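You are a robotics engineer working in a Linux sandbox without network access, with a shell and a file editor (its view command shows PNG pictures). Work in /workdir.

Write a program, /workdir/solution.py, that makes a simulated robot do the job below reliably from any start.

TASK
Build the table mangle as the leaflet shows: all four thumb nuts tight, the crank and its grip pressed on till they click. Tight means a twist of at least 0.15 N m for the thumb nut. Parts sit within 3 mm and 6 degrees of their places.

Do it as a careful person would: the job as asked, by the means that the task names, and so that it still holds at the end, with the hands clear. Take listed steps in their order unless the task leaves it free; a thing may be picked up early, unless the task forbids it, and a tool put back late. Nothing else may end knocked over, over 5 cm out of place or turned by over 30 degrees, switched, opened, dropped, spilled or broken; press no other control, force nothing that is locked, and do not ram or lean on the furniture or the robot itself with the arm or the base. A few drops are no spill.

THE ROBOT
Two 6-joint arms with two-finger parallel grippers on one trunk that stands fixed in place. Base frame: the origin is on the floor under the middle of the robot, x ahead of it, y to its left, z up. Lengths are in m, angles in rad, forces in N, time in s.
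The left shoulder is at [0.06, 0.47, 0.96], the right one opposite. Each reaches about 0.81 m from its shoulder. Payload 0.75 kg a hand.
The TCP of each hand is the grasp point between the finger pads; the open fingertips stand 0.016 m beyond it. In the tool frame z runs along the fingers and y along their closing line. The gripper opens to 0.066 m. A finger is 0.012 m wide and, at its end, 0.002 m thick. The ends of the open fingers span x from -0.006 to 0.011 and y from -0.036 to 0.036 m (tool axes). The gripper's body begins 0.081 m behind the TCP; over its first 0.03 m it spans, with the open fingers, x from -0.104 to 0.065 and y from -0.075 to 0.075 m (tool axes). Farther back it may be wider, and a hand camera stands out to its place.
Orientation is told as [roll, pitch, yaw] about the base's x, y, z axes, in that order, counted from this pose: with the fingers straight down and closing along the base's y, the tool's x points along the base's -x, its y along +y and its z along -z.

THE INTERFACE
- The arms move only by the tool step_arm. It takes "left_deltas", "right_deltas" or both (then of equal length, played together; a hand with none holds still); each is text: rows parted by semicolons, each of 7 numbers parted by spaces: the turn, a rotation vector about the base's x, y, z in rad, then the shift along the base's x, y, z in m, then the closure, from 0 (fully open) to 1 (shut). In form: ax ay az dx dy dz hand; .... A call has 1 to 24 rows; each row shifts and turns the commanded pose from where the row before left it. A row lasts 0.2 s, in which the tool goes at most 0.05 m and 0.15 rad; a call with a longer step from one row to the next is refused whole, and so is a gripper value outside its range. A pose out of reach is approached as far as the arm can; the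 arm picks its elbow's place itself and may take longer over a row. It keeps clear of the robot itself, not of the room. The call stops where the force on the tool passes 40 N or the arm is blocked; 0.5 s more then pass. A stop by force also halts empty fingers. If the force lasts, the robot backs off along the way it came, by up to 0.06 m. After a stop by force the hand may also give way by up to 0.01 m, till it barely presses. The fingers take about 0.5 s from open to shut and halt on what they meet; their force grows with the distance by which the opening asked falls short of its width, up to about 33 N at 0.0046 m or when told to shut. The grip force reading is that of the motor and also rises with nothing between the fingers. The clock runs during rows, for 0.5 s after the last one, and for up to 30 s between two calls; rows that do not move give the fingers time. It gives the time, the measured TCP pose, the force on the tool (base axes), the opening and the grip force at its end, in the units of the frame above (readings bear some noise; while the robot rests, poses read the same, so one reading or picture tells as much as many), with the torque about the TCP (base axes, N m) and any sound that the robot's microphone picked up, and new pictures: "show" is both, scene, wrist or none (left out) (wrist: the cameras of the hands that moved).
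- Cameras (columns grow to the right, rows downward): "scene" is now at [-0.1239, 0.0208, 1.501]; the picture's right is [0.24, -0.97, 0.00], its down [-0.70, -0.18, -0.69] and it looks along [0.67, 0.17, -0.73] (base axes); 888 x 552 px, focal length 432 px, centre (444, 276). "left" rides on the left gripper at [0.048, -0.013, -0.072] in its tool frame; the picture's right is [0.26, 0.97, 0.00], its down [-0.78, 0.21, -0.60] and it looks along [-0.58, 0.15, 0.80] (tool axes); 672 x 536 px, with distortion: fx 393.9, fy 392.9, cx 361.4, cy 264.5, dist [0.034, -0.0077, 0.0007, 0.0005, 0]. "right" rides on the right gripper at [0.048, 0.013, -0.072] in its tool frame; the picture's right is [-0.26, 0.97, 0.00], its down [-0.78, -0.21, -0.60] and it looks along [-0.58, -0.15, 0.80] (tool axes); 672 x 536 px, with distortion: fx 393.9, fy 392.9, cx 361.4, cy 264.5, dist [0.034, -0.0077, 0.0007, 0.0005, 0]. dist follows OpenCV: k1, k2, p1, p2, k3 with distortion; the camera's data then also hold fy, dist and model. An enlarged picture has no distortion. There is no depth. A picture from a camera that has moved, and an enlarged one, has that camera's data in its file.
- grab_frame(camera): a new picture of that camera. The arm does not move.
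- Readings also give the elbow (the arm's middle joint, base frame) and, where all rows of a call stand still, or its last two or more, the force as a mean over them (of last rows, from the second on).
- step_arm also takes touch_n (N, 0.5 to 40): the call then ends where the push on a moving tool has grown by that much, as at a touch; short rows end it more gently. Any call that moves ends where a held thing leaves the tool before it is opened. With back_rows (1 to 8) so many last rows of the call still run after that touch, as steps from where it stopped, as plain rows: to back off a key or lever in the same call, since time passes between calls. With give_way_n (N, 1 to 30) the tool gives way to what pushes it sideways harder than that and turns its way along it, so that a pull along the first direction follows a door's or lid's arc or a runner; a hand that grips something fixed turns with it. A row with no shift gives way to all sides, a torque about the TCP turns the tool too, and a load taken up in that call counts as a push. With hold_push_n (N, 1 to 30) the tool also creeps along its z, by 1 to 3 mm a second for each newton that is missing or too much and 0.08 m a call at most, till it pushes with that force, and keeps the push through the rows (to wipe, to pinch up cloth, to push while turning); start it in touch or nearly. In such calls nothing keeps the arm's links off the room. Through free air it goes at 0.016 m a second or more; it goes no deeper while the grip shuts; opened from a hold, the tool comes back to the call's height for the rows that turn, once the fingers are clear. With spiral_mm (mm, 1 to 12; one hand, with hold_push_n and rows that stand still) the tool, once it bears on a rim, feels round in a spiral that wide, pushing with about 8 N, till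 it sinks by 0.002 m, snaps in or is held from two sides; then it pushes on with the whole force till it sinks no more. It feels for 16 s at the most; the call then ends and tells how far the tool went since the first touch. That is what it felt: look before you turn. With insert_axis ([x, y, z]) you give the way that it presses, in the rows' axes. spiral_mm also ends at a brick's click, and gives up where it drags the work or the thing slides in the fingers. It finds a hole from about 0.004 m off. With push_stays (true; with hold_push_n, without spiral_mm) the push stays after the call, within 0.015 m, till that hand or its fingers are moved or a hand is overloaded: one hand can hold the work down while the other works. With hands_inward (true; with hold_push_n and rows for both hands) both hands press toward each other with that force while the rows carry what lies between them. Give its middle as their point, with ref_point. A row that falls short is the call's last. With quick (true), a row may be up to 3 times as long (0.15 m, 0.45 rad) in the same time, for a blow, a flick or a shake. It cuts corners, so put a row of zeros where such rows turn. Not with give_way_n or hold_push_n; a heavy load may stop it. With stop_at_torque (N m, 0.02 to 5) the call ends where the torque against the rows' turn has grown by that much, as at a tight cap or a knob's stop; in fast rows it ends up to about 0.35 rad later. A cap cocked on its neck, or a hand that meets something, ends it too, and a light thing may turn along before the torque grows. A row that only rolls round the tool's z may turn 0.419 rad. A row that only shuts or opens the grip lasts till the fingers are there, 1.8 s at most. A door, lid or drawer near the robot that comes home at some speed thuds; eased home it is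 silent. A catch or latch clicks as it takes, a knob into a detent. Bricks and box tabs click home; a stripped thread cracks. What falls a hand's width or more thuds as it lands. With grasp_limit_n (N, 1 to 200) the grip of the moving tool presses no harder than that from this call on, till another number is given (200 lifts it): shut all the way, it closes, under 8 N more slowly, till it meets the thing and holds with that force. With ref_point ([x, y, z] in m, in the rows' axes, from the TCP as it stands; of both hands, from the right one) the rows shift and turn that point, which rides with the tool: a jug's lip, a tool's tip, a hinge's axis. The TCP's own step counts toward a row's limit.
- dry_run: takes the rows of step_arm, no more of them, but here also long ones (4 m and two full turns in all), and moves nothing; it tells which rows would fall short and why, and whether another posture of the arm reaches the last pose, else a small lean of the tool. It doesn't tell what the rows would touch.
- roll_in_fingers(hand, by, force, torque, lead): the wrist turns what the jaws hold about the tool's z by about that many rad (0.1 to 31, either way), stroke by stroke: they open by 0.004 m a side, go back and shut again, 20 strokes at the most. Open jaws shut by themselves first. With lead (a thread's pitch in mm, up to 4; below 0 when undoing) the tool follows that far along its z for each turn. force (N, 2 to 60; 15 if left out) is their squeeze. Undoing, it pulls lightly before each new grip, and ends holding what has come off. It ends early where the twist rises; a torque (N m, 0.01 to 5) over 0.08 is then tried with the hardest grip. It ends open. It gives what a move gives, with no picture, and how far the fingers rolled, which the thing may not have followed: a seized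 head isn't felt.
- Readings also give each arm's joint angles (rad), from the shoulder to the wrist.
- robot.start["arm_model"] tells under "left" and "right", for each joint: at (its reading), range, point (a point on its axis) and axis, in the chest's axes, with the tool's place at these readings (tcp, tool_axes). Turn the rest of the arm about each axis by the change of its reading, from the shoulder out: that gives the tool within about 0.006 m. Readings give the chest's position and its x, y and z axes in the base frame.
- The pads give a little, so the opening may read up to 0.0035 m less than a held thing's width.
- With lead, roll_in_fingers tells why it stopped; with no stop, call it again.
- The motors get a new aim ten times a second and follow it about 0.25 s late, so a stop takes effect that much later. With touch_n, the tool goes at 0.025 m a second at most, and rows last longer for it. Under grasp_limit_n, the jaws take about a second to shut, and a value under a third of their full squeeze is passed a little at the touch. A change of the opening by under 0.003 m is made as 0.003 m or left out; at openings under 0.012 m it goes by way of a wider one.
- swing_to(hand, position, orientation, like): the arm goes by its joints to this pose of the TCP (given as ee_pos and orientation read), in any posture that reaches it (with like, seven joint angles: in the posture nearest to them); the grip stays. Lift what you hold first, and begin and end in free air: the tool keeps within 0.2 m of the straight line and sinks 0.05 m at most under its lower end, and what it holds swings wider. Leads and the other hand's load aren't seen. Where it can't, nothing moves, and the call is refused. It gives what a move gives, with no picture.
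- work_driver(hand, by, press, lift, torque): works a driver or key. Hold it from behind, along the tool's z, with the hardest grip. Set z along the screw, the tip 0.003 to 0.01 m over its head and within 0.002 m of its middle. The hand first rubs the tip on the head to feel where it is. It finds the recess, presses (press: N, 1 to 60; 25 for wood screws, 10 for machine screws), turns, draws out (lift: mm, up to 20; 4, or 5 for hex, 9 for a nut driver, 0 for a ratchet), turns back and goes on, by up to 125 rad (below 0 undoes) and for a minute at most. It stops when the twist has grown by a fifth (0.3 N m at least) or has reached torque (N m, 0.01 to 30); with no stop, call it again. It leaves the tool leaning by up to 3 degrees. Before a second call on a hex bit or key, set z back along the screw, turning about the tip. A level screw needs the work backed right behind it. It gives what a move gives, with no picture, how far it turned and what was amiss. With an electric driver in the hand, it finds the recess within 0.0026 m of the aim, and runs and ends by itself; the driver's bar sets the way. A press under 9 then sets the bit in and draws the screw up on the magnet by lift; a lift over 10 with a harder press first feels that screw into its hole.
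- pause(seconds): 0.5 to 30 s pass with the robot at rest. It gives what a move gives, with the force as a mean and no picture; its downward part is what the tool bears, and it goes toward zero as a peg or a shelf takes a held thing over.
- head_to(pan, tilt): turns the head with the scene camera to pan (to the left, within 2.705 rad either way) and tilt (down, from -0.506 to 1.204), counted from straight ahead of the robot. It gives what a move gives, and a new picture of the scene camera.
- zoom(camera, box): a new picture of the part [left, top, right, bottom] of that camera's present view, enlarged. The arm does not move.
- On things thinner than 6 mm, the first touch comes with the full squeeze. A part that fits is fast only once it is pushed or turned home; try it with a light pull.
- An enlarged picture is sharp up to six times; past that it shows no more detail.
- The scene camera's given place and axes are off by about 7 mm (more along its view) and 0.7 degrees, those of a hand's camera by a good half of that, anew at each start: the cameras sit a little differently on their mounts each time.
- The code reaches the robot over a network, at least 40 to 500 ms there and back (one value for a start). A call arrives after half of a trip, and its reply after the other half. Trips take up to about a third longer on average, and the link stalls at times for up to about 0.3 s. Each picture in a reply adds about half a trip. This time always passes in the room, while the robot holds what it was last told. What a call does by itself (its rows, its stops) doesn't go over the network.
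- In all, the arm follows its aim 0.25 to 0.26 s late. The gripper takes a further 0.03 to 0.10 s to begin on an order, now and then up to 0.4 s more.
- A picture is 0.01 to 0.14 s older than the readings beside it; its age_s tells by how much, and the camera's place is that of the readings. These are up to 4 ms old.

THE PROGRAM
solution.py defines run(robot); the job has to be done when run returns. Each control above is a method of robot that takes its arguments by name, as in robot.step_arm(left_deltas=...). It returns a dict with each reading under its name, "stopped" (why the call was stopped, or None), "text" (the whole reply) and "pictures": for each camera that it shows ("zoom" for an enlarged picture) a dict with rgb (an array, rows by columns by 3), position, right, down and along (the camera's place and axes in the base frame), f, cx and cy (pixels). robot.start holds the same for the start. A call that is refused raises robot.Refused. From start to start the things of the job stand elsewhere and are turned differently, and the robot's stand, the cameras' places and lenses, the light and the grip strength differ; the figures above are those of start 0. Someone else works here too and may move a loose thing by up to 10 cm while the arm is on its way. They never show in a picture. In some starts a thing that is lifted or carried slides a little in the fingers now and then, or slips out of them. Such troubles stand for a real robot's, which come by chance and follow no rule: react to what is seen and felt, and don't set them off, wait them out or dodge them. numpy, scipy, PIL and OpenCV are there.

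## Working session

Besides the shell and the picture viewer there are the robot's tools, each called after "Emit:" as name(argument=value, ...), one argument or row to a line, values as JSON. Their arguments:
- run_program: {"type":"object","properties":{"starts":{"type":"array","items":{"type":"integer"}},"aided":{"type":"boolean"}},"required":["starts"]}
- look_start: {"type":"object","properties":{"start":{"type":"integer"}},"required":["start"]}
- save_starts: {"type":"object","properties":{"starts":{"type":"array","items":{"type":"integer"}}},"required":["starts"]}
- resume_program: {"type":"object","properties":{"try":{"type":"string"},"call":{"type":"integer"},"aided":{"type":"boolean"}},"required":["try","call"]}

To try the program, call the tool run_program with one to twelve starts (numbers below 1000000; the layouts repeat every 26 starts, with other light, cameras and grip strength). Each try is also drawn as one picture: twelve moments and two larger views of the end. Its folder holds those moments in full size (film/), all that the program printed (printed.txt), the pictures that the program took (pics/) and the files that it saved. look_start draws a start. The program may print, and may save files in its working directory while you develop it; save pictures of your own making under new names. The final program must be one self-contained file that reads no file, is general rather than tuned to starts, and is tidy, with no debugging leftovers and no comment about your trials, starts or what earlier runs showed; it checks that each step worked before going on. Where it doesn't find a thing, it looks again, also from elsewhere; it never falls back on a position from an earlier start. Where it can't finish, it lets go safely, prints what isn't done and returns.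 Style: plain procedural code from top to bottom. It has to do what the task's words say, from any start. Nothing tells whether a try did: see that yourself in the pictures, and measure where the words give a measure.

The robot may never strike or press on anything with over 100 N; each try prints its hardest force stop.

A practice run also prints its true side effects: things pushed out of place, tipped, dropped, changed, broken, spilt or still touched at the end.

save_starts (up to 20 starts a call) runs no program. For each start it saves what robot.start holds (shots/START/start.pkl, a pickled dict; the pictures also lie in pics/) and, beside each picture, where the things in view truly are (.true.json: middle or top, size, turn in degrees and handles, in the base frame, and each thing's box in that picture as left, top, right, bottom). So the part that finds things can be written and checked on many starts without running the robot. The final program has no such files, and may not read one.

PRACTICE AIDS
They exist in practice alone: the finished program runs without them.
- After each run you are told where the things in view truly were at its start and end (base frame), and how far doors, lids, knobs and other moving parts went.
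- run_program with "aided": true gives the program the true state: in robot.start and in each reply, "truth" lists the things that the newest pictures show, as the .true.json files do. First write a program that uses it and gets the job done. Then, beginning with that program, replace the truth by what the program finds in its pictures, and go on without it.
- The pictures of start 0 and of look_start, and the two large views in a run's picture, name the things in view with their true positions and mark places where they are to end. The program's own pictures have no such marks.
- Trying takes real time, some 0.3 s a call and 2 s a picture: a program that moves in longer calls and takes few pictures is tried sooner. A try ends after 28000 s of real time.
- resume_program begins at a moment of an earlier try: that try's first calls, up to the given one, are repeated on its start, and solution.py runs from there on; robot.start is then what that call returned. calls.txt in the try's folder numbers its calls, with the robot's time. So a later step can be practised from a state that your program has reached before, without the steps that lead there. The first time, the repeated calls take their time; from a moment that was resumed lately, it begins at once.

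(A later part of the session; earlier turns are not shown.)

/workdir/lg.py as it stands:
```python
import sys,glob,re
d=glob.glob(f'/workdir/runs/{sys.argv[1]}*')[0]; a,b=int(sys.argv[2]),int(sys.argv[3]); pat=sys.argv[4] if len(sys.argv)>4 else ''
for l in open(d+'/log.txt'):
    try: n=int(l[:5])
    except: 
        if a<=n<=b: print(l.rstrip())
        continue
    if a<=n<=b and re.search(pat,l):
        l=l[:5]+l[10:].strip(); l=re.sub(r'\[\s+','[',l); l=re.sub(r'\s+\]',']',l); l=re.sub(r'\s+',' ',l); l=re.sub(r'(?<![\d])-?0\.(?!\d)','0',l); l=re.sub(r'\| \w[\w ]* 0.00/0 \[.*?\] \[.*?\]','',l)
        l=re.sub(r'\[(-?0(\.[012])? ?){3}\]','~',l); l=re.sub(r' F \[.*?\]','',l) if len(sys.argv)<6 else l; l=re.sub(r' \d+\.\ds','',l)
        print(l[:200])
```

```bash
cd /workdir; awk '/STEP 16/{f=1} f' runs/041_start328/log.txt | grep "plan\|STEP\|= False\|= True\|swing\|push \|STUDY\|found" | grep -v "line_up\|confirm\|reach_for" | cut -c1-150 | head -90; for c in "325 166 178" "325 1060 1072"; do set -- $c; python lg.py 041_start$1 $2 $3 | cut -c1-150 | grep -v "SCOUT\|scout"; done
```

```text
1145 2275  === STEP 16 ('crank', 0) real 4489 cpu 255
1145 2275  plan crank [  99.7 -334.6    0.7] [-67.7 -64.6 -71.4] 0.4s right cost 7.1 n1 w22 z@pick [ 3. -2. -9.] z@stop [ 8.  3. -5.] goal
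1145 2275  STUDY
1166 2335   found crank [-146.  -355.5   28.5] [-37.6  -1.6  -0.8] r0.27 lean
1166 2335   STUDY
1173 2360    found crank [  61.8 -365.3   21. ] [-37.9 -32.5  81.4] r0.27 lean
1173 2360   STUDY
1203 2466   found crank [-212.6  158.7   35.5] [ -33.  -105.1 -117. ] r0.38 lean
1203 2466   STUDY
1240 2593    found crank [  99.6 -333.9    1. ] [-66.8 -65.6 -72. ] r0.29 
1240 2593   STUDY
1276 2715   found crank [-218.5  160.3   24.5] [ -33.1 -111.1  -97.3] r0.42 lean
1276 2715   STUDY
1313 2842    found crank [  99.6 -333.9    1. ] [-66.6 -65.8 -71.8] r0.29 
1313 2842   STUDY
1326 2884   found crank [-202.5  -54.5   52.9] [-12.2  84.1 101.6] r0.32 lean
1326 2884   STUDY
1334 2916    found crank [103.8 228.4   1. ] [  98.2   37.9 -106. ] r0.26 
1334 2916   STUDY
1363 3018   found crank [-234.8  158.9    8.5] [-93.4  36.4  41.5] r0.39 lean
1363 3018   STUDY
1401 3137    found crank [  99.6 -333.8    1. ] [-66.8 -65.7 -72. ] r0.29 
1401 3137   STUDY
1408 3156    found crank [  97.7 -332.4    9. ] [-73.6 -61.2 -78.9] r0.25 
1408 3156  plan crank [  97.7 -332.4    9. ] [-73.6 -61.2 -78.9] 0.1s right cost 4.8 n1 w22 z@pick [ 6. -4. -7.] z@stop [ 2.  6. -7.] goal
1424 3188  pick = True
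1424 3188  plan crank [  92.2 -334.9   47.9] [-85.  -53.3 -67.2] 0.1s right cost 2.7 n1 w22 z@pick [ 6. -4. -7.] z@stop [ 2.  8. -5.] goal
1458 3231     ease_on = True
1459 3232     push 4 [  -4.1 -127.    90.3] [-13. -17.   1.] 
1460 3234     push 8 [  -4.  -126.8   90.5] [ -8. -16.  -1.] 
1461 3235     push 12 [  -4.3 -126.6   90.7] [-10. -21.  -1.] 
1464 3236    push_on = True
1464 3236   insert = True
1472 3249   swing -92.1 -> -4.2 0.36 7.5s hub [   0.5 -114.1   77.9] base [ 0.5 -0.5  0. ] [-0.1 -0.  -0.1]
1491 3284    push 6 [  -0.2 -153.4   73.5] [ 1. -7. -2.] 
1492 3286    push 10 [   0.  -153.1   74. ] [ -3. -14.  -2.] 
1493 3287    push 14 [  -0.2 -152.9   74.5] [ -4. -17.  -1.] 
1494 3289    push 18 [  -0.8 -151.9   75.4] [-11. -24.   0.] snap
1496 3292   press_home = True
1501 3301   swing -3.5 -> 0.9 0.51 7.3s hub [   1.2 -112.3   77.5] base [ 0.6 -0.3  0. ] [-0.1  0.  -0.1]
1501 3301  fit_part = True
1501 3301  === STEP 17 ('grip', 0) real 6060 cpu 589
1501 3301  hang_crank = True
1501 3301  plan grip [-129.4 -275.4   10.4] [   0.6    0.5 -163.6] 0.2s right cost 0.8 n1 w22 z@pick [  1.  -2. -10.] z@stop [ 7.  2. -7.] goal
1516 3334  pick = True
1516 3334  plan grip [-128.1 -276.7   55.4] [   0.3    0.3 -163.5] 0.1s right cost 0.6 n1 w22 z@pick [  1.  -2. -10.] z@stop [ 7.  2. -7.] goal
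1543 3365     ease_on = False
1572 3391     ease_on = False
1609 3425     ease_on = True
1610 3426     push 4 [  -1.  -155.8   36.2] [ 2. -1. -4.] 
1611 3428     push 8 [  -1.5 -155.7   36.3] [ -8. -21.  -1.] 
1612 3429     push 12 [  -1.7 -155.3   36.6] [ -0. -14.  -3.] 
1643 3458     ease_on = False
1644 3460     push 4 [   6.6 -178.5   37.5] [ 6.  3. -4.] 
1645 3461     push 7 [   6.7 -178.4   37.6] [ 7. -1. -4.] 
1646 3463     push 9 [   6.7 -178.3   38.1] [ -1. -13.  -3.] 
1647 3464     push 11 [   7.  -178.2   38.4] [  2. -10.  -2.] 
1648 3466     push 12 [   7.  -177.9   38.5] [ -4. -20.   1.] 
1649 3467     push 12 [   7.1 -177.9   38.7] [  0. -15.   1.] 
1690 3505     ease_on = True
1691 3507     push 4 [   0.1 -155.4   36.1] [ 2. -2. -2.] 
1692 3508     push 8 [  -0.2 -155.3   36.4] [-12. -27.   0.] 
1693 3510     push 12 [  -0.7 -154.7   36.8] [ -8. -24.  -2.] 
1696 3511    push_on = True
1696 3511   insert = True
1728 3567    push 6 [  11.7 -189.5   31.1] [-7. -9. -0.] 
1729 3568    push 10 [  12.  -189.3   31.3] [-12. -16.   1.] 
1730 3570    push 14 [  13.2 -188.4   33.3] [-14. -22.   2.] 
1731 3571    push 18 [  11.9 -187.7   33.8] [-17. -27.   6.] snap
1733 3575   press_home = True
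1733 3575  fit_part = True
1733 3575  === STEP 18 finish
1737 3579  swing -9.9 -> -0.9 0.59 10.5s hub [   0.7 -111.5   76.7] base [0.9 0.5 0. ] [-0.1  0.  -0.2]
1737 3579  hang_crank = True
 166 move l 8 by [0.3 -2. 44.3] miss [-1.1 -0.8 -0.7]
 167 look l [0 0.3 0.2] ~ | held 0.64/346 ~ [0.4 -0.6 0.2]
 167 pick = True
 167 plan lower bearing [-117.1 366.3 44.6] [1.1 0.6 -94.9] left cost 1.9 n1 w27 z@pick [0 3. -9.] z@stop [3. 0 -9.] goal
 167 FIT_PART
 167 INSERT
 168 STOPPED step_arm stopped in row 4 (left hand): the held thing left the tool; the commanded pose is now the measured one
 169 move l 28 by [120.1 -455. 138.] miss [-101.4 456.9 -76.1]
 169 insert = False
 169 fit_part = False
 169 plan lower bearing [-94.7 368.1 108.4] [9.9 -6.2 -94.4] left cost 1.9 n1 w27 z@pick [2. 4. -9.] z@stop [3. 0 -9.] goal
 169 FIT_PART
 169 INSERT
 171 move l 24 by [101.4 -456.8 76.1] miss [2.9 -0.4 5.9]
 172 fingers 37.2 -> 37.0 0.0
 172 insert = False
 172 fit_part = False
 172 plan lower bearing [-106.1 303.1 0] [0 0 -9.1] left cost 2.3 n1 w27 z@pick [-3. 1. -9.] z@stop [3. 0 -9.] goal
 172 PICK
 172 REACH_FOR
 173 fingers 66.0 -> 66.0 0.0
 175 move l 26 by [-83.8 385.4 -144.7] miss [0.2 0.5 0.5]
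 175 CONFIRM
 176 look l ~ ~ | lower bea 0.74/167 [0.3 -0.1 0] [0.1 0 -0.3]
 176 confirm = True
 177 fingers 41.2 -> 41.0 0.0
 178 move l 5 by [-10.7 1.4 -27.8] miss [-0.4 0.6 0.4]
1060 look r [0.7 -0.2 0.1] ~ | crank 0.62/264 ~ ~
1060 reach_for = True
1061 fingers 0.0 -> 7.0 32.9
1062 STOPPED step_arm stopped in row 6 (right hand): the held thing left the tool; the commanded pose is now the measured one
1063 move r 8 by [-0.1 0.2 45.] miss [0.2 -0.8 -17.6]
1064 fingers 18.0 -> 18.0 0.0
1064 pick = False
1064 SEARCH_BENCH
1067 move r 3 by [-4.9 -3.8 -16.2] miss [-0.9 -0.6 0.2]
1067 move r 23 by [-233.2 -342.6 263.7] miss [-0.9 -0.6 0.2]
1070 SURVEY
1070 found crank [77.4 -391.6 0] [-104.5 18.9 -116.9] r0.44 lean
1070 find missing []
1070 find missing []
1070 STUDY
1072 move r 22 by [198.5 396.4 -196.8] miss [-0.3 -1.5 -3.5]
```

```bash
cd /workdir; ls; ls src; wc -l src/*; cp -r src src_bak6; cat build.py
```

```text
an1.py
an10.py
an11.py
an12.py
an2.py
an3.py
an4.py
an5.py
an6.py
an7.py
an8.py
an9.py
ba.pkl
ba.py
build.py
cal1.pkl
cal1.py
chk.py
dev.py
dv.py
e1.py
e2.py
e3.py
e4.py
e5.py
e6.py
e7.py
e8.py
ed.py
g1.py
g2.py
g3.py
lay.py
lay2.py
lg.py
lk.py
looks.pkl
mkck.py
mkscenes.py
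models_par.py
mont.py
mv.py
obs6.pkl
ov.py
ov1.py
ov2.py
pics
reg.pkl
runs
scenes.pkl
shots
solution.py
src
src_bak1
src_bak2
src_bak3
src_bak4
src_bak5
st.py
start0
t1.py
t2.py
t3.py
t9.py
tri.py
w1.py
w10.py
w11.py
w12.py
w13.py
w14.py
w15.py
w16.py
w17.py
w18.py
w19.py
w2.py
w20.py
w21.py
w22.py
w23.py
w24.py
w25.py
w26.py
w27.py
w28.py
w29.py
w3.py
w30.py
w31.py
w32.py
w33.py
w34.py
w35.py
w36.py
w37.py
w38.py
w39.py
w4.py
w40.py
w41.py
w42.py
w43.py
w44.py
w45.py
w46.py
w47.py
w48.py
w49.py
w5.py
w50.py
w51.py
w52.py
w53.py
w54.py
w55.py
w56.py
w57.py
w58.py
w59.py
w6.py
w60.py
w61.py
w62.py
w63.py
w64.py
w65.py
w66.py
w67.py
w68.py
w69.py
w7.py
w70.py
w71.py
w72.py
w8.py
w80.py
w81.py
w82.py
w83.py
w84.py
w85.py
w86.py
w87.py
w88.py
w89.py
w9.py
w9p.py
x1.py
x2.py
x3.py
x4.py
x5.py
x6.py
10_math.py
20_models.py
25_parts.py
30_vision.py
40_find.py
50_arm.py
55_look.py
60_plan.py
70_survey.py
80_handle.py
83_nuts.py
84_crank.py
85_mount.py
99_run.py
devtail.py
exp.py
explib.py
kin0.py
   213 src/10_math.py
    94 src/20_models.py
    81 src/25_parts.py
   298 src/30_vision.py
   215 src/40_find.py
   320 src/50_arm.py
   153 src/55_look.py
   276 src/60_plan.py
   199 src/70_survey.py
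   161 src/80_handle.py
   117 src/83_nuts.py
   162 src/84_crank.py
   363 src/85_mount.py
    24 src/99_run.py
   151 src/devtail.py
    93 src/exp.py
    35 src/explib.py
    33 src/kin0.py
  2988 total
import sys,glob,os
a=dict(x.split('=') for x in sys.argv[1:] if '=' in x)
s=''.join(open(f).read() for f in sorted(glob.glob('/workdir/src/[0-9][0-9]_*.py')))
if 'final' not in sys.argv:
    r=a.get('resume')
    if r:
        run,tag=r.split(':'); r=os.path.abspath(sorted(glob.glob(glob.glob(f'/workdir/runs/{run}*')[0]+f'/ck_*{tag}.pkl'))[-1]); print(r)
    tr=[n for n in ("pick","confirm","put_down","fit_part","offer","line_up","slide_in","survey","scout","search_bench","screw_on","press_home","hold_down","hang_crank","set_aside","study","insert","reach_for","ease_on","push_on") if f'def {n}(' in s]
    s+=f'\nDEV_RESUME={r!r}\nDEV_LAST={int(a.get("last",99))}\nDEV_SCRIPT={a.get("script")!r}\nDEV_CAP={int(a.get("cap",6500))}\nDEV_SKIP=[{a.get("skip","")}]\nDEV_REPEAT={int(a.get("repeat",0))}\nDEV_TRACE={tr!r}\n'+open('/workdir/src/devtail.py').read()
open(a.get('out','/workdir/solution.py'),'w').write(s); compile(s,'solution.py','exec')
```

```bash
cd /workdir; cat src/50_arm.py src/55_look.py
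```

```text
# ---------------------------------------------------------------- the arms
# All poses are in the bench's frame: the base frame, shifted to the middle of the mangle's base.

UPPER_ARM, ARM_BEND, FOREARM, HAND = 0.30585, 0.19595, 0.3, 0.2
JOINT_RANGE = np.array([[-3.0, 3.0], [-1.78, 1.2], [0.25, 3.05], [-2.9, 2.9], [0.02, 2.15], [-2.9, 2.9]])
JOINT_FRICTION = np.array([1.8, 21.5, 5.5, 2, 3.5, 2]) * 1e-3
JOINT_STIFFNESS = np.array([160, 200, 200, 65, 125, 15.0])
JOINT_NOISE = np.array([1.0, 2.2, 2.2, 1.2, 1.5, 1.2]) * 1e-3
FINGERS_DOWN = np.diag([-1.0, 1.0, -1.0])
OPENING = 0.066
TIP = np.array([3.4, 0, 16]) * MM

# The readings are off in four ways: by a part that wanders as the arm moves, by a part that is fixed in the bench's
# frame, by one that is fixed in the tool's frame, and by an offset of each joint. Pictures keep an estimate of all four.
WANDER = spread(2.3, 0.55)
FIRST_ERROR = block_diag(WANDER, spread(11, 0.8), spread(1.5, 0.8), np.diag((np.array([1, 0.7, 0.7, 3.2, 2, 2]) * DEG) ** 2))
ASTRAY = block_diag(spread(6, 1.4), 0.04 * FIRST_ERROR[6:, 6:])


def new_hand(side, start):
    chest = np.array(start["chest position"])
    hand = {"side": side, "sign": -1 if side == "left" else 1, "shoulder": chest + start["arm_model"][side]["point"][1],
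            "error": np.zeros(24), "cov": FIRST_ERROR.copy(), "friction": JOINT_FRICTION.copy(), "way": np.zeros(6),
            "closure": 1 - min(start[side + "_grip_width"] / OPENING, 1), "held": None, "width": start[side + "_grip_width"], "mount score": 0.45}
    hand["q"] = np.array(start[side + "_joint angles"])[[0, 1, 3, 4, 5, 6]]
    hand["aim"], hand["mount"] = hand["q"].copy(), inverse(told_pose(start, side)) @ view_of(start["pictures"][side])["told"]
    return hand


def told_pose(reply, side):
    roll, pitch, yaw = reply[side + "_orientation"]
    return pose(reply[side + "_ee_pos"], turn(yaw * Z) @ turn(pitch * Y) @ turn(roll * X) @ FINGERS_DOWN)


def links(hand, q):
    """The poses of the upper arm, the forearm and the tool, and how each joint moves the tool."""
    s = hand["sign"]
    waist = turn(s * q[0] * Z)
    upper, bent = waist @ turn((q[1] + ARM_BEND) * Y), waist @ turn((q[1] + q[2]) * Y)
    elbow = hand["shoulder"] + upper[:, 2] * UPPER_ARM
    wrist, rolled = elbow + bent[:, 2] * FOREARM, bent @ turn(s * q[3] * Z)
    R = rolled @ turn(q[4] * Y) @ turn(s * q[5] * Z)
    tcp = wrist + R[:, 2] * HAND
    axes = np.array([s * Z, waist[:, 1], waist[:, 1], s * bent[:, 2], rolled[:, 1], s * R[:, 2]])
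    levers = tcp - np.array([hand["shoulder"], hand["shoulder"], elbow, wrist, wrist, wrist])
    return pose(hand["shoulder"], upper), pose(wrist, rolled), pose(tcp, R), np.vstack([np.cross(axes, levers).T, axes.T])


def true_links(hand, q):
    return links(hand, q + hand["error"][18:])


def jacobian(hand):
    return true_links(hand, hand["q"])[3]


def tool_at(hand, q):
    """Where the tool truly is when the joints read so."""
    wander, fixed, own, _ = hand["error"].reshape(4, 6)
    T = true_links(hand, q)[2]
    return pose(T[:3, 3] + fixed[:3] + wander[:3] + T[:3, :3] @ own[:3], turn(fixed[3:] + wander[3:]) @ T[:3, :3] @ turn(own[3:]))


def tool(hand):
    return tool_at(hand, hand["q"])


def joints_for(hand, T):
    """The joint readings that truly put the tool at the poses T, and how much of the reach is left."""
    wander, fixed, own, offsets = hand["error"].reshape(4, 6)
    R = turn(-fixed[3:] - wander[3:]) @ T[..., :3, :3] @ turn(-own[3:])
    q, left = true_joints(hand, T[..., :3, 3] - fixed[:3] - wander[:3] - R @ own[:3], R)
    return q - offsets, left


def true_joints(hand, point, R):
    """The joint angles at which the links end in this pose, and how much of the reach is left."""
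    wrist = point - HAND * R[..., 2] - hand["shoulder"]
    distance, heading = np.linalg.norm(wrist, axis=-1), np.arctan2(wrist[..., 1], wrist[..., 0])
    bend = np.arccos(np.clip((distance ** 2 - UPPER_ARM ** 2 - FOREARM ** 2) / (2 * UPPER_ARM * FOREARM), -1, 1))
    lean = np.arccos(wrist[..., 2] / distance) - np.arctan2(FOREARM * np.sin(bend), UPPER_ARM + FOREARM * np.cos(bend))
    ch, sh, cp, sp = np.cos(heading), np.sin(heading), np.cos(lean + bend), np.sin(lean + bend)
    M = np.stack([np.stack(row, axis=-1) for row in ((cp * ch, cp * sh, -sp), (-sh, ch, 0 * ch), (sp * ch, sp * sh, cp))], axis=-2) @ R
    s = hand["sign"]
    q = np.stack([s * heading, lean - ARM_BEND, bend + ARM_BEND, s * np.arctan2(M[..., 1, 2], M[..., 0, 2]),
                  np.arccos(np.clip(M[..., 2, 2], -1, 1)), s * np.arctan2(M[..., 2, 1], -M[..., 2, 0])], axis=-1)
    return q, UPPER_ARM + FOREARM - distance


def reachable(hand, T):
    """The joint angles for one pose, or None."""
    q, left = joints_for(hand, T)
    return q if left > MM and np.all((q > JOINT_RANGE[:, 0]) & (q < JOINT_RANGE[:, 1])) else None


def error_map(hand):
    R = tool(hand)[:3, :3]
    return np.hstack([np.eye(6), np.eye(6), block_diag(R, R), jacobian(hand)])


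def rig_of(hand):
    return {"pivot": tool(hand)[:3, 3], "cov": error_map(hand) @ hand["cov"] @ error_map(hand).T}


def learn_error(hand, step, cov):
    """Takes in that a picture found the tool this step from where it was thought to be."""
    before, H = rig_of(hand)["cov"], error_map(hand)
    gain = hand["cov"] @ H.T @ np.linalg.inv(before)
    wanted = nudge(step, tool(hand)[:3, 3]) @ tool(hand)
    for _ in range(2):
        hand["error"] += gain @ step_of(wanted @ inverse(tool(hand)), tool(hand)[:3, 3])
    hand["cov"] -= gain @ (before - cov) @ gain.T
    hand["cov"] += block_diag(spread(0.25, 0.08), 1e-4 * FIRST_ERROR[6:, 6:])
    carry_along(hand)


def carry_along(hand):
    thing = hand["held"]
    if thing:
        T = tool(hand) @ hand["grasp"]
        R = block_diag(*[T[:3, :3] @ thing["pose"][:3, :3].T] * 2)
        thing.update(pose=T, cov=R @ thing["cov"] @ R.T)


def take_readings(cell, reply):
    """Notes the sounds and the arms' readings. The joint angles are rounded; the tool's position refines them."""
    cell["sounds"] += str(reply.get("heard", ""))
    for side, hand in cell["hands"].items():
        if side + "_ee_pos" in reply:
            q = np.array(reply[side + "_joint angles"])[[0, 1, 3, 4, 5, 6]]
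            _, _, read, J = links(hand, q)
            finer = np.array(reply[side + "_ee_pos"]) - cell["origin"] - read[:3, 3]
            q = q + J[:3].T @ np.linalg.solve(J[:3] @ J[:3].T + 0.12 * np.eye(3), finer)
            kept = np.exp(-norm((q - hand["q"]) * [1, 1, 1, 0.5, 0.5, 0.3]) / 1.2)
            fade = np.r_[np.full(6, kept), np.ones(18)]
            hand["error"] *= fade
            hand["cov"] = hand["cov"] * np.outer(fade, fade)
            hand["cov"][:6, :6] += (1 - kept ** 2) * WANDER
            hand.update(q=q, width=reply[side + "_grip_width"], wrench=np.r_[reply[side + "_contact_force"], reply[side + "_wrist_torque"]])
            carry_along(hand)
    return reply


def bodies(hand, q=None, width=None, T=None):
    """The arm's parts as things, the fingers first."""
    q, width = hand["q"] if q is None else q, hand["width"] if width is None else width
    upper, forearm, end, _ = true_links(hand, q)
    T = tool_at(hand, q) if T is None else T
    fix = T @ inverse(end)
    return [thing_at("left finger", T @ pose(Y * width / 2), rides=True), thing_at("right finger", T @ pose(-Y * width / 2), rides=True),
            thing_at("palm", T, rides=True), thing_at("wrist", T, rides=True),
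            thing_at("forearm", fix @ forearm, rides=True), thing_at("upper arm", upper)]


def sag_of(hand, q):
    """How far the joints come to rest beyond their command, by the arm's own weight."""
    return np.array([0, 0.053 * norm((links(hand, q)[1][:3, 3] - hand["shoulder"])[:2]), 0.005, 0, 0, 0])


def steps_between(hand, a, b, pace):
    """The turns and shifts of the command that take the arm from one posture to another, each short enough for a row."""
    for count in range(1 + int(np.abs(b - a).sum() / 0.4 / pace), 400):
        poses = [links(hand, q - sag_of(hand, q))[2] for q in np.linspace(a, b, count + 1)]
        steps = [np.r_[turn_vector(B[:3, :3] @ A[:3, :3].T), B[:3, 3] - A[:3, 3]] for A, B in zip(poses, poses[1:])]
        if all(norm(step[:3]) < 0.14 * pace and norm(step[3:]) < 0.044 * pace for step in steps):
            break
    return steps


def send(cell, hand, aims, closures=None, **options):
    """Plays one row for each aim (joint angles), or several rows where the step is too long for one."""
    rows = []
    for aim, closure in zip(aims, closures or [hand["closure"]] * len(aims)):
        rows += [" ".join("%.7f" % v for v in (*step, closure)) for step in steps_between(hand, hand["aim"], aim, 3.1 if options.get("quick") else 1.0)]
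        hand["aim"], hand["closure"] = aim.copy(), closure
    return play(cell, hand, rows, **options)


def play(cell, hand, rows, **options):
    """Plays rows in as few calls as it takes. A stop sets the command on the tool, so it is then raised by the sag again."""
    calls = -(-len(rows) // 24)
    for k in range(calls):
        part = rows[k * len(rows) // calls:(k + 1) * len(rows) // calls]
        reply = take_readings(cell, cell["robot"].step_arm(**{hand["side"] + "_deltas": "; ".join(part)}, **options))
        if reply["stopped"]:
            hand["aim"] = hand["q"] + sag_of(hand, hand["q"])
            break
    return reply


def friction_of(hand, q):
    """How far each joint trails its aim. The shoulder's friction grows with the load on it."""
    upper, forearm, _, _ = links(hand, q)
    load = 1.15 if hand["held"] and hand["held"]["shape"]["radius"] > 0.07 else 1.0
    return hand["friction"] * np.r_[1, load * (0.25 + 1.5 * norm((forearm - upper)[:2, 3])), 1, 1, 1, 1]


def follow(cell, hand, path, contact=False, again=2):
    """Takes the joints along a path, one row for each of its points, leading each by its friction.

    In free air, a move that ends far off its mark is made up for.
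    """
    start, aims, way = hand["q"], [], np.zeros(6)
    for before, q in zip([start] + list(path), path):
        way = np.where(np.abs(q - before) > 2e-5, np.sign(q - before), way)
        aims.append(q + way * friction_of(hand, q))
    reply = send(cell, hand, aims + [aims[-1]] * 2 + [path[-1]])
    if reply["stopped"]:
        relax(cell, hand)
    elif not contact:
        short = (path[-1] - hand["q"]) * way
        stuck = (np.abs(hand["q"] - start) < 1e-3) & (short > 1e-3)
        if np.abs(path[-1] - start).max() < 0.25:
            reversed_ = way * hand["way"] < 0
            hand["friction"] = np.clip(hand["friction"] + 0.08 * reversed_ * np.clip(short, -0.012, 0.012), 0.6 * JOINT_FRICTION, 1.8 * JOINT_FRICTION)
        hand["aim"] = np.where(way != 0, hand["q"] - way * stuck * 0.15 * hand["friction"], hand["aim"])
        hand["way"] = np.where(way != 0, way, hand["way"])
        if again and norm((tool_at(hand, path[-1]) - tool(hand))[:3, 3]) > 14 * MM:
            return follow(cell, hand, np.linspace(hand["q"], path[-1], 4)[1:], again=again - 1)
    return reply


def relax(cell, hand):
    """Takes back what the aim lies beyond the tool."""
    return send(cell, hand, [hand["q"].copy()])


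def trace(cell, hand, poses, **options):
    """Moves the tool through the poses, as far as it reaches."""
    offset, path = hand["q"] - joints_for(hand, tool(hand))[0], []
    for T in poses:
        q = reachable(hand, T)
        if q is None:
            break
        path.append(q + offset)
    return follow(cell, hand, path, **options) if path else None


def glide(cell, hand, goal, pace=8 * MM, pivot=None, **options):
    """Moves the tool to a goal so that the pivot, by default the tool's own point, goes along a straight line."""
    T = tool(hand)
    pivot = T[:3, 3] if pivot is None else pivot
    step = step_of(goal @ inverse(T), pivot)
    count = 1 + int(max(norm(step[:3]), norm(step[3:]) * 0.1) / pace)
    return trace(cell, hand, [nudge(step * k / count, pivot) @ T for k in range(1, count + 1)], **options)


def misfit(hand, goal, point, lever, loose):
    """The weights and the weighted step from the tool to a goal. Along loose a miss matters less."""
    T = tool(hand)
    arm = carry(T, point) - T[:3, 3]
    weights = block_diag(np.eye(3) - 0.7 * np.outer(loose, loose), np.diag(np.ones(3) * lever))
    weights[:3, 3:] = weights[:3, :3] @ np.cross(np.eye(3), arm).T
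    return weights, weights @ step_of(goal @ inverse(T), T[:3, 3])


def correct(cell, hand, goal, point=TIP, lever=0.03, loose=Z):
    """One small move toward a goal, by just those joints whose moving gains more than it scatters."""
    weights, miss = misfit(hand, goal, point, lever, loose)
    J, best = weights @ jacobian(hand), (miss @ miss, None)
    for chosen in range(1, 64):
        moving = np.array([chosen >> k & 1 for k in range(6)], bool)
        change = np.zeros(6)
        change[moving] = np.linalg.solve(J[:, moving].T @ J[:, moving] + 2e-4 * np.eye(moving.sum()), J[:, moving].T @ miss)
        cost = np.sum((miss - J @ change) ** 2) + np.sum((J * JOINT_NOISE)[:, moving] ** 2) * 0.6 + 2e-4 * change @ change
        if cost < best[0]:
            best = (cost, change)
    if best[1] is not None:
        hand["aim"] = np.where(best[1] != 0, hand["aim"], hand["q"])
        follow(cell, hand, [hand["q"] + best[1]])
    return best[1] is not None


def settle(cell, hand, goal, tolerance, point=TIP, lever=0.03, loose=Z):
    """Corrects till the readings put the tool within the tolerance of a goal, or it bears on something below."""
    for _ in range(5):
        if norm(misfit(hand, goal, point, lever, loose)[1]) < tolerance or not correct(cell, hand, goal, point, lever, loose) or hand["wrench"][2] > 18:
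            break
    return norm(misfit(hand, goal, point, lever, loose)[1])


def take_lead(cell, hand, way):
    """Leads each joint by most of its friction, in the direction that takes the tool along a way. Gives those directions."""
    lead = np.sign(np.linalg.solve(jacobian(hand), np.r_[way, 0, 0, 0]))
    send(cell, hand, [hand["q"] + 0.8 * lead * friction_of(hand, hand["q"])])
    return lead


def creep(cell, hand, lead, advance, goal, point):
    """One short step that also draws a point of the tool toward the line through a goal. Gives how far ahead it aimed.

    No joint turns back, so each keeps its lead and follows closely.
    """
    way = unit(advance)
    weights, miss = misfit(hand, goal, point, 0.03, way)
    aside = miss[:3] - way * (miss[:3] @ way)
    pace = 1 - 0.9 * ramp(norm(aside), MM, 2.5 * MM)
    wanted = np.r_[pace * weights[:3, :3] @ advance + aside * min(0.5, 1.8 * MM / (norm(aside) + 1e-9)), 0.25 * miss[3:]]
    J = weights @ jacobian(hand)
    change = lead * nnls(np.vstack([J * lead, 0.01 * np.eye(6)]), np.r_[wanted, np.zeros(6)])[0]
    send(cell, hand, [hand["aim"] + change])
    return np.linalg.solve(weights[:3, :3], J[:3] @ change) @ way


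def push(cell, hand, force, point):
    """Aims so far beyond where the tool is that the soft joints put a force on a point. False if the call was stopped."""
    torque = jacobian(hand).T @ np.r_[force, np.cross(point - tool(hand)[:3, 3], force)]
    aim = hand["q"] + torque / JOINT_STIFFNESS + 0.7 * np.clip(torque / JOINT_STIFFNESS / 0.01, -1, 1) * friction_of(hand, hand["q"])
    return not send(cell, hand, [(hand["aim"] + aim) / 2, aim, aim, aim])["stopped"]


def closure_for(width):
    return float(np.clip(1 - width / OPENING, 0, 1))


def set_fingers(cell, hand, width):
    hand["closure"] = closure_for(width)
    return play(cell, hand, ["0 0 0 0 0 0 %.4f" % hand["closure"]])


# ---------------------------------------------------------------- looking

# A hand's camera sees too little of these, so the head looks at them too.
LONG_PARTS = ("drip pan", "drive roller", "top roller", "top bar")
PUSH_FITS = ("crank", "grip")
BASE_DRIFT = spread((0.06, 0.06, 0.002), (0.002, 0.002, 0.02))


def screens_of(cell, but=None):
    """What can stand in the way of a camera or a hand, apart from the parts and their holders."""
    arms = [dict(body, rides=False) for hand in cell["hands"].values() if hand is not but for body in bodies(hand)]
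    return [thing_at("table", np.eye(4)), thing_at("leaflet", np.eye(4)), thing_at("platform", pose(cell["chest"] - cell["origin"]))] + arms


def fixed(things):
    return [{key: value for key, value in thing.items() if key != "cov"} for thing in things]


def among(thing, things):
    return any(thing is other for other in things)


def without(things, *these):
    return [thing for thing in things if not among(thing, these)]


def widened(item, factor):
    return dict(item, cov=item["cov"] * factor ** 2)


def fixed_fingers(hand):
    return [dict(body, rides=False) for body in bodies(hand, T=tool(hand))[:2]]


def hand_view(cell, hand):
    reply = take_readings(cell, cell["robot"].grab_frame(camera=hand["side"]))
    return dict(view_of(reply["pictures"][hand["side"]]), pose=tool(hand) @ hand["mount"], rides=True)


def scene_view(cell, points, margin=12):
    """An enlarged picture from the head of the space around the points."""
    pixels = project(cell["scene"], points)[0]
    middle, half = (pixels.max(0) + pixels.min(0)) / 2, (pixels.max(0) - pixels.min(0)) / 2 + margin
    size = np.array(cell["scene"]["size"])
    half = size * np.clip((half / size).max(), 1 / 12, 0.5)
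    middle = np.clip(middle, half, size - half)
    reply = take_readings(cell, cell["robot"].zoom(camera="scene", box=[int(round(v)) for v in (*(middle - half), *(middle + half))]))
    view = view_of(reply["pictures"]["zoom"])
    return dict(view, pose=cell["scene"]["fix"] @ view["told"])


def calibrate_mount(cell, hand):
    """Finds from the fingers' outlines how the camera truly sits on the hand. Edges within the dark fingers are hidden for the search."""
    view = dict(hand_view(cell, hand), pose=hand["mount"])
    fingers = [dict(body, rides=False) for body in bodies(hand, T=np.eye(4))[:2]]
    rig, light = {"pivot": hand["mount"][:3, 3], "cov": spread(4.5, 0.4)}, view["rgb"].max(2, keepdims=True)
    outlines = dict(view, rgb=np.maximum(light, np.uint8(0.55 * np.median(light[silhouette(view, fingers) == 0]))).repeat(3, 2), smooth={})
    for seen in (view, outlines):
        fit = match([view], fingers, (), rig, (4, 4), search(seen, fingers, (), rig, count=6)["steps"])
        if fit["score"] > hand["mount score"]:
            hand.update({"mount": fit["views"][0]["pose"], "mount score": fit["score"]})


def slip_of(hand, shift, angle):
    """The covariance of the held part's step when it slides (mm) and pivots (degrees) between the pads."""
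    R = tool(hand)[:3, :3]
    lever = np.eye(6)
    lever[:3, 3:] = np.cross(np.eye(3), middle_of(hand["held"]) - carry(tool(hand), TIP)).T
    lever = lever @ block_diag(R, R)
    return lever @ spread(shift * np.array([1, 0.06, 1]), angle * np.array([0.15, 1, 0.15])) @ lever.T


def evidence(fit):
    """How many more edge points of a fit found an edge than would by chance."""
    return fit["counts"].sum() * (fit["score"] - 0.25)


def find_held(view, hand, others):
    """The fit of the held part, searched for more widely where it shows less well than it did."""
    part = hand["held"]
    fit, prior = search(view, [part], others), part
    if fit["score"] < max(0.5, part["best"] - 0.07):
        slipped = dict(part, cov=part["cov"] + slip_of(hand, 8, 8) + 9 * play_of(part) * (part["name"] == "crank"))
        wide = max(scatter(view, [slipped], others), key=merit)
        if wide["score"] > fit["score"] + 0.08 and evidence(wide) > evidence(fit) + 8:
            fit, prior = wide, slipped
    part["best"] = max(fit["score"], part["best"] - 0.02)
    return fit, prior


def checked_merit(fit, screens):
    """A fit's merit, less what it gets wrong of the wood's border."""
    shown, due, zone = wood_of(fit["views"][0], fit["things"] + [ridden(thing, fit["lift"]) for thing in screens])
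    return merit(fit) - 0.1 * cv2.erode((zone & (shown != due)).astype(np.uint8), np.ones((3, 3), np.uint8)).sum() / (fit["counts"].sum() + 100)


def find_hand(view, hand, marks, screens):
    """The fit of the bench in a hand's picture. Parallel edges can mislead, so a wider search may overrule it."""
    rig = rig_of(hand)
    fit = search(view, marks, screens, rig)
    rivals = scatter(view, marks, screens, dict(rig, cov=rig["cov"] + ASTRAY[:6, :6]), 6)
    least = max(map(merit, [fit] + rivals)) - 0.07
    value, rival = max(((checked_merit(rival, screens), rival) for rival in [fit] + rivals if merit(rival) > least), key=lambda pair: pair[0])
    margin = 0.055 if rig["cov"].diagonal()[:3].sum() > (3.5 * MM) ** 2 else 0.17 if hand["held"] and hand["held"]["name"] == "drip pan" else 0.11
    if value > checked_merit(fit, screens) + max(margin, 12 / (rival["counts"].sum() + 1)):
        fit = rival
        hand["cov"] += ASTRAY
    for factor in (2, 4):
        if fit["score"] < 0.36:
            wide = search(view, marks, screens, widened(rig, factor), count=6)
            if wide["score"] > fit["score"] + max(0.06, 18 / (wide["counts"].sum() + 1)):
                fit = wide
                hand["cov"] += block_diag(rig["cov"] * factor ** 2, ASTRAY[6:, 6:])
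    return fit


def look(cell, hand, focus=()):
    """Takes a picture and learns from it where the hand, what it holds and the things near it are.

    The things in focus are searched for one by one. Each thing's "score" and "count" then tell how
    well and how much of it the picture showed. Gives the view, or None if the bench wasn't recognised.
    """
    view, held = hand_view(cell, hand), hand["held"]
    screens = screens_of(cell, hand) + [dict(body, margin=0.6 * MM) for body in bodies(hand, T=tool(hand))[:2]]
    things = [thing for thing in cell["things"] if thing is held or among(thing, focus) or in_view(view, thing)]
    priors, steps, in_hand = list(things), np.zeros((len(things) + 1, 6)), []
    for k, thing in enumerate(things):
        if thing is held:
            fit, priors[k] = find_held(view, hand, screens + without(things, held))
            steps[k + 1], in_hand = fit["steps"][1], fixed(fit["things"])
    fit = find_hand(view, hand, fixed(without(things, held)), screens + in_hand)
    if fit["score"] < 0.2 and fit["counts"].sum() > 120:
        return None
    steps[0], aligned = fit["steps"][0], dict(fit["views"][0], rides=False)
    for k, thing in enumerate(things):
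        if among(thing, focus):
            others = [ridden(t, fit["lift"]) for t in screens + in_hand] + without(things, held, thing)
            steps[k + 1] = search(aligned, [thing], others)["steps"][1]
    watched = [t for t in things if t["name"] in LONG_PARTS and (t is held or among(t, focus) and not t.get("mounted"))
               or t["name"] in PUSH_FITS and (t is held and focus or t.get("mounted") and among(t, focus))][:1]
    views = [view] + [dict(scene_view(cell, carry(t["pose"], t["shape"]["corners"])), screens=bodies(hand, T=tool(hand))[2:]) for t in watched]
    fit = match(views, priors, screens, rig_of(hand), (12, 7, 4) if watched else (7, 4), steps)
    learn_error(hand, fit["steps"][0], fit["covs"][0])
    for k, thing in enumerate(things):
        thing.update(score=fit["scores"][k], count=fit["counts"][k])
        if "cov" in thing and thing["count"] >= 15 and thing["score"] > 0.28:
            drift = BASE_DRIFT if thing["name"] == "base" else spread(0.15, 0.2 * min(1, 0.03 / thing["shape"]["radius"]))
            thing.update(pose=fit["things"][k]["pose"], cov=fit["covs"][k + 1] + drift)
            if thing is held:
                hand["grasp"] = inverse(tool(hand)) @ thing["pose"]
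    return dict(fit["views"][0], rides=False)
```

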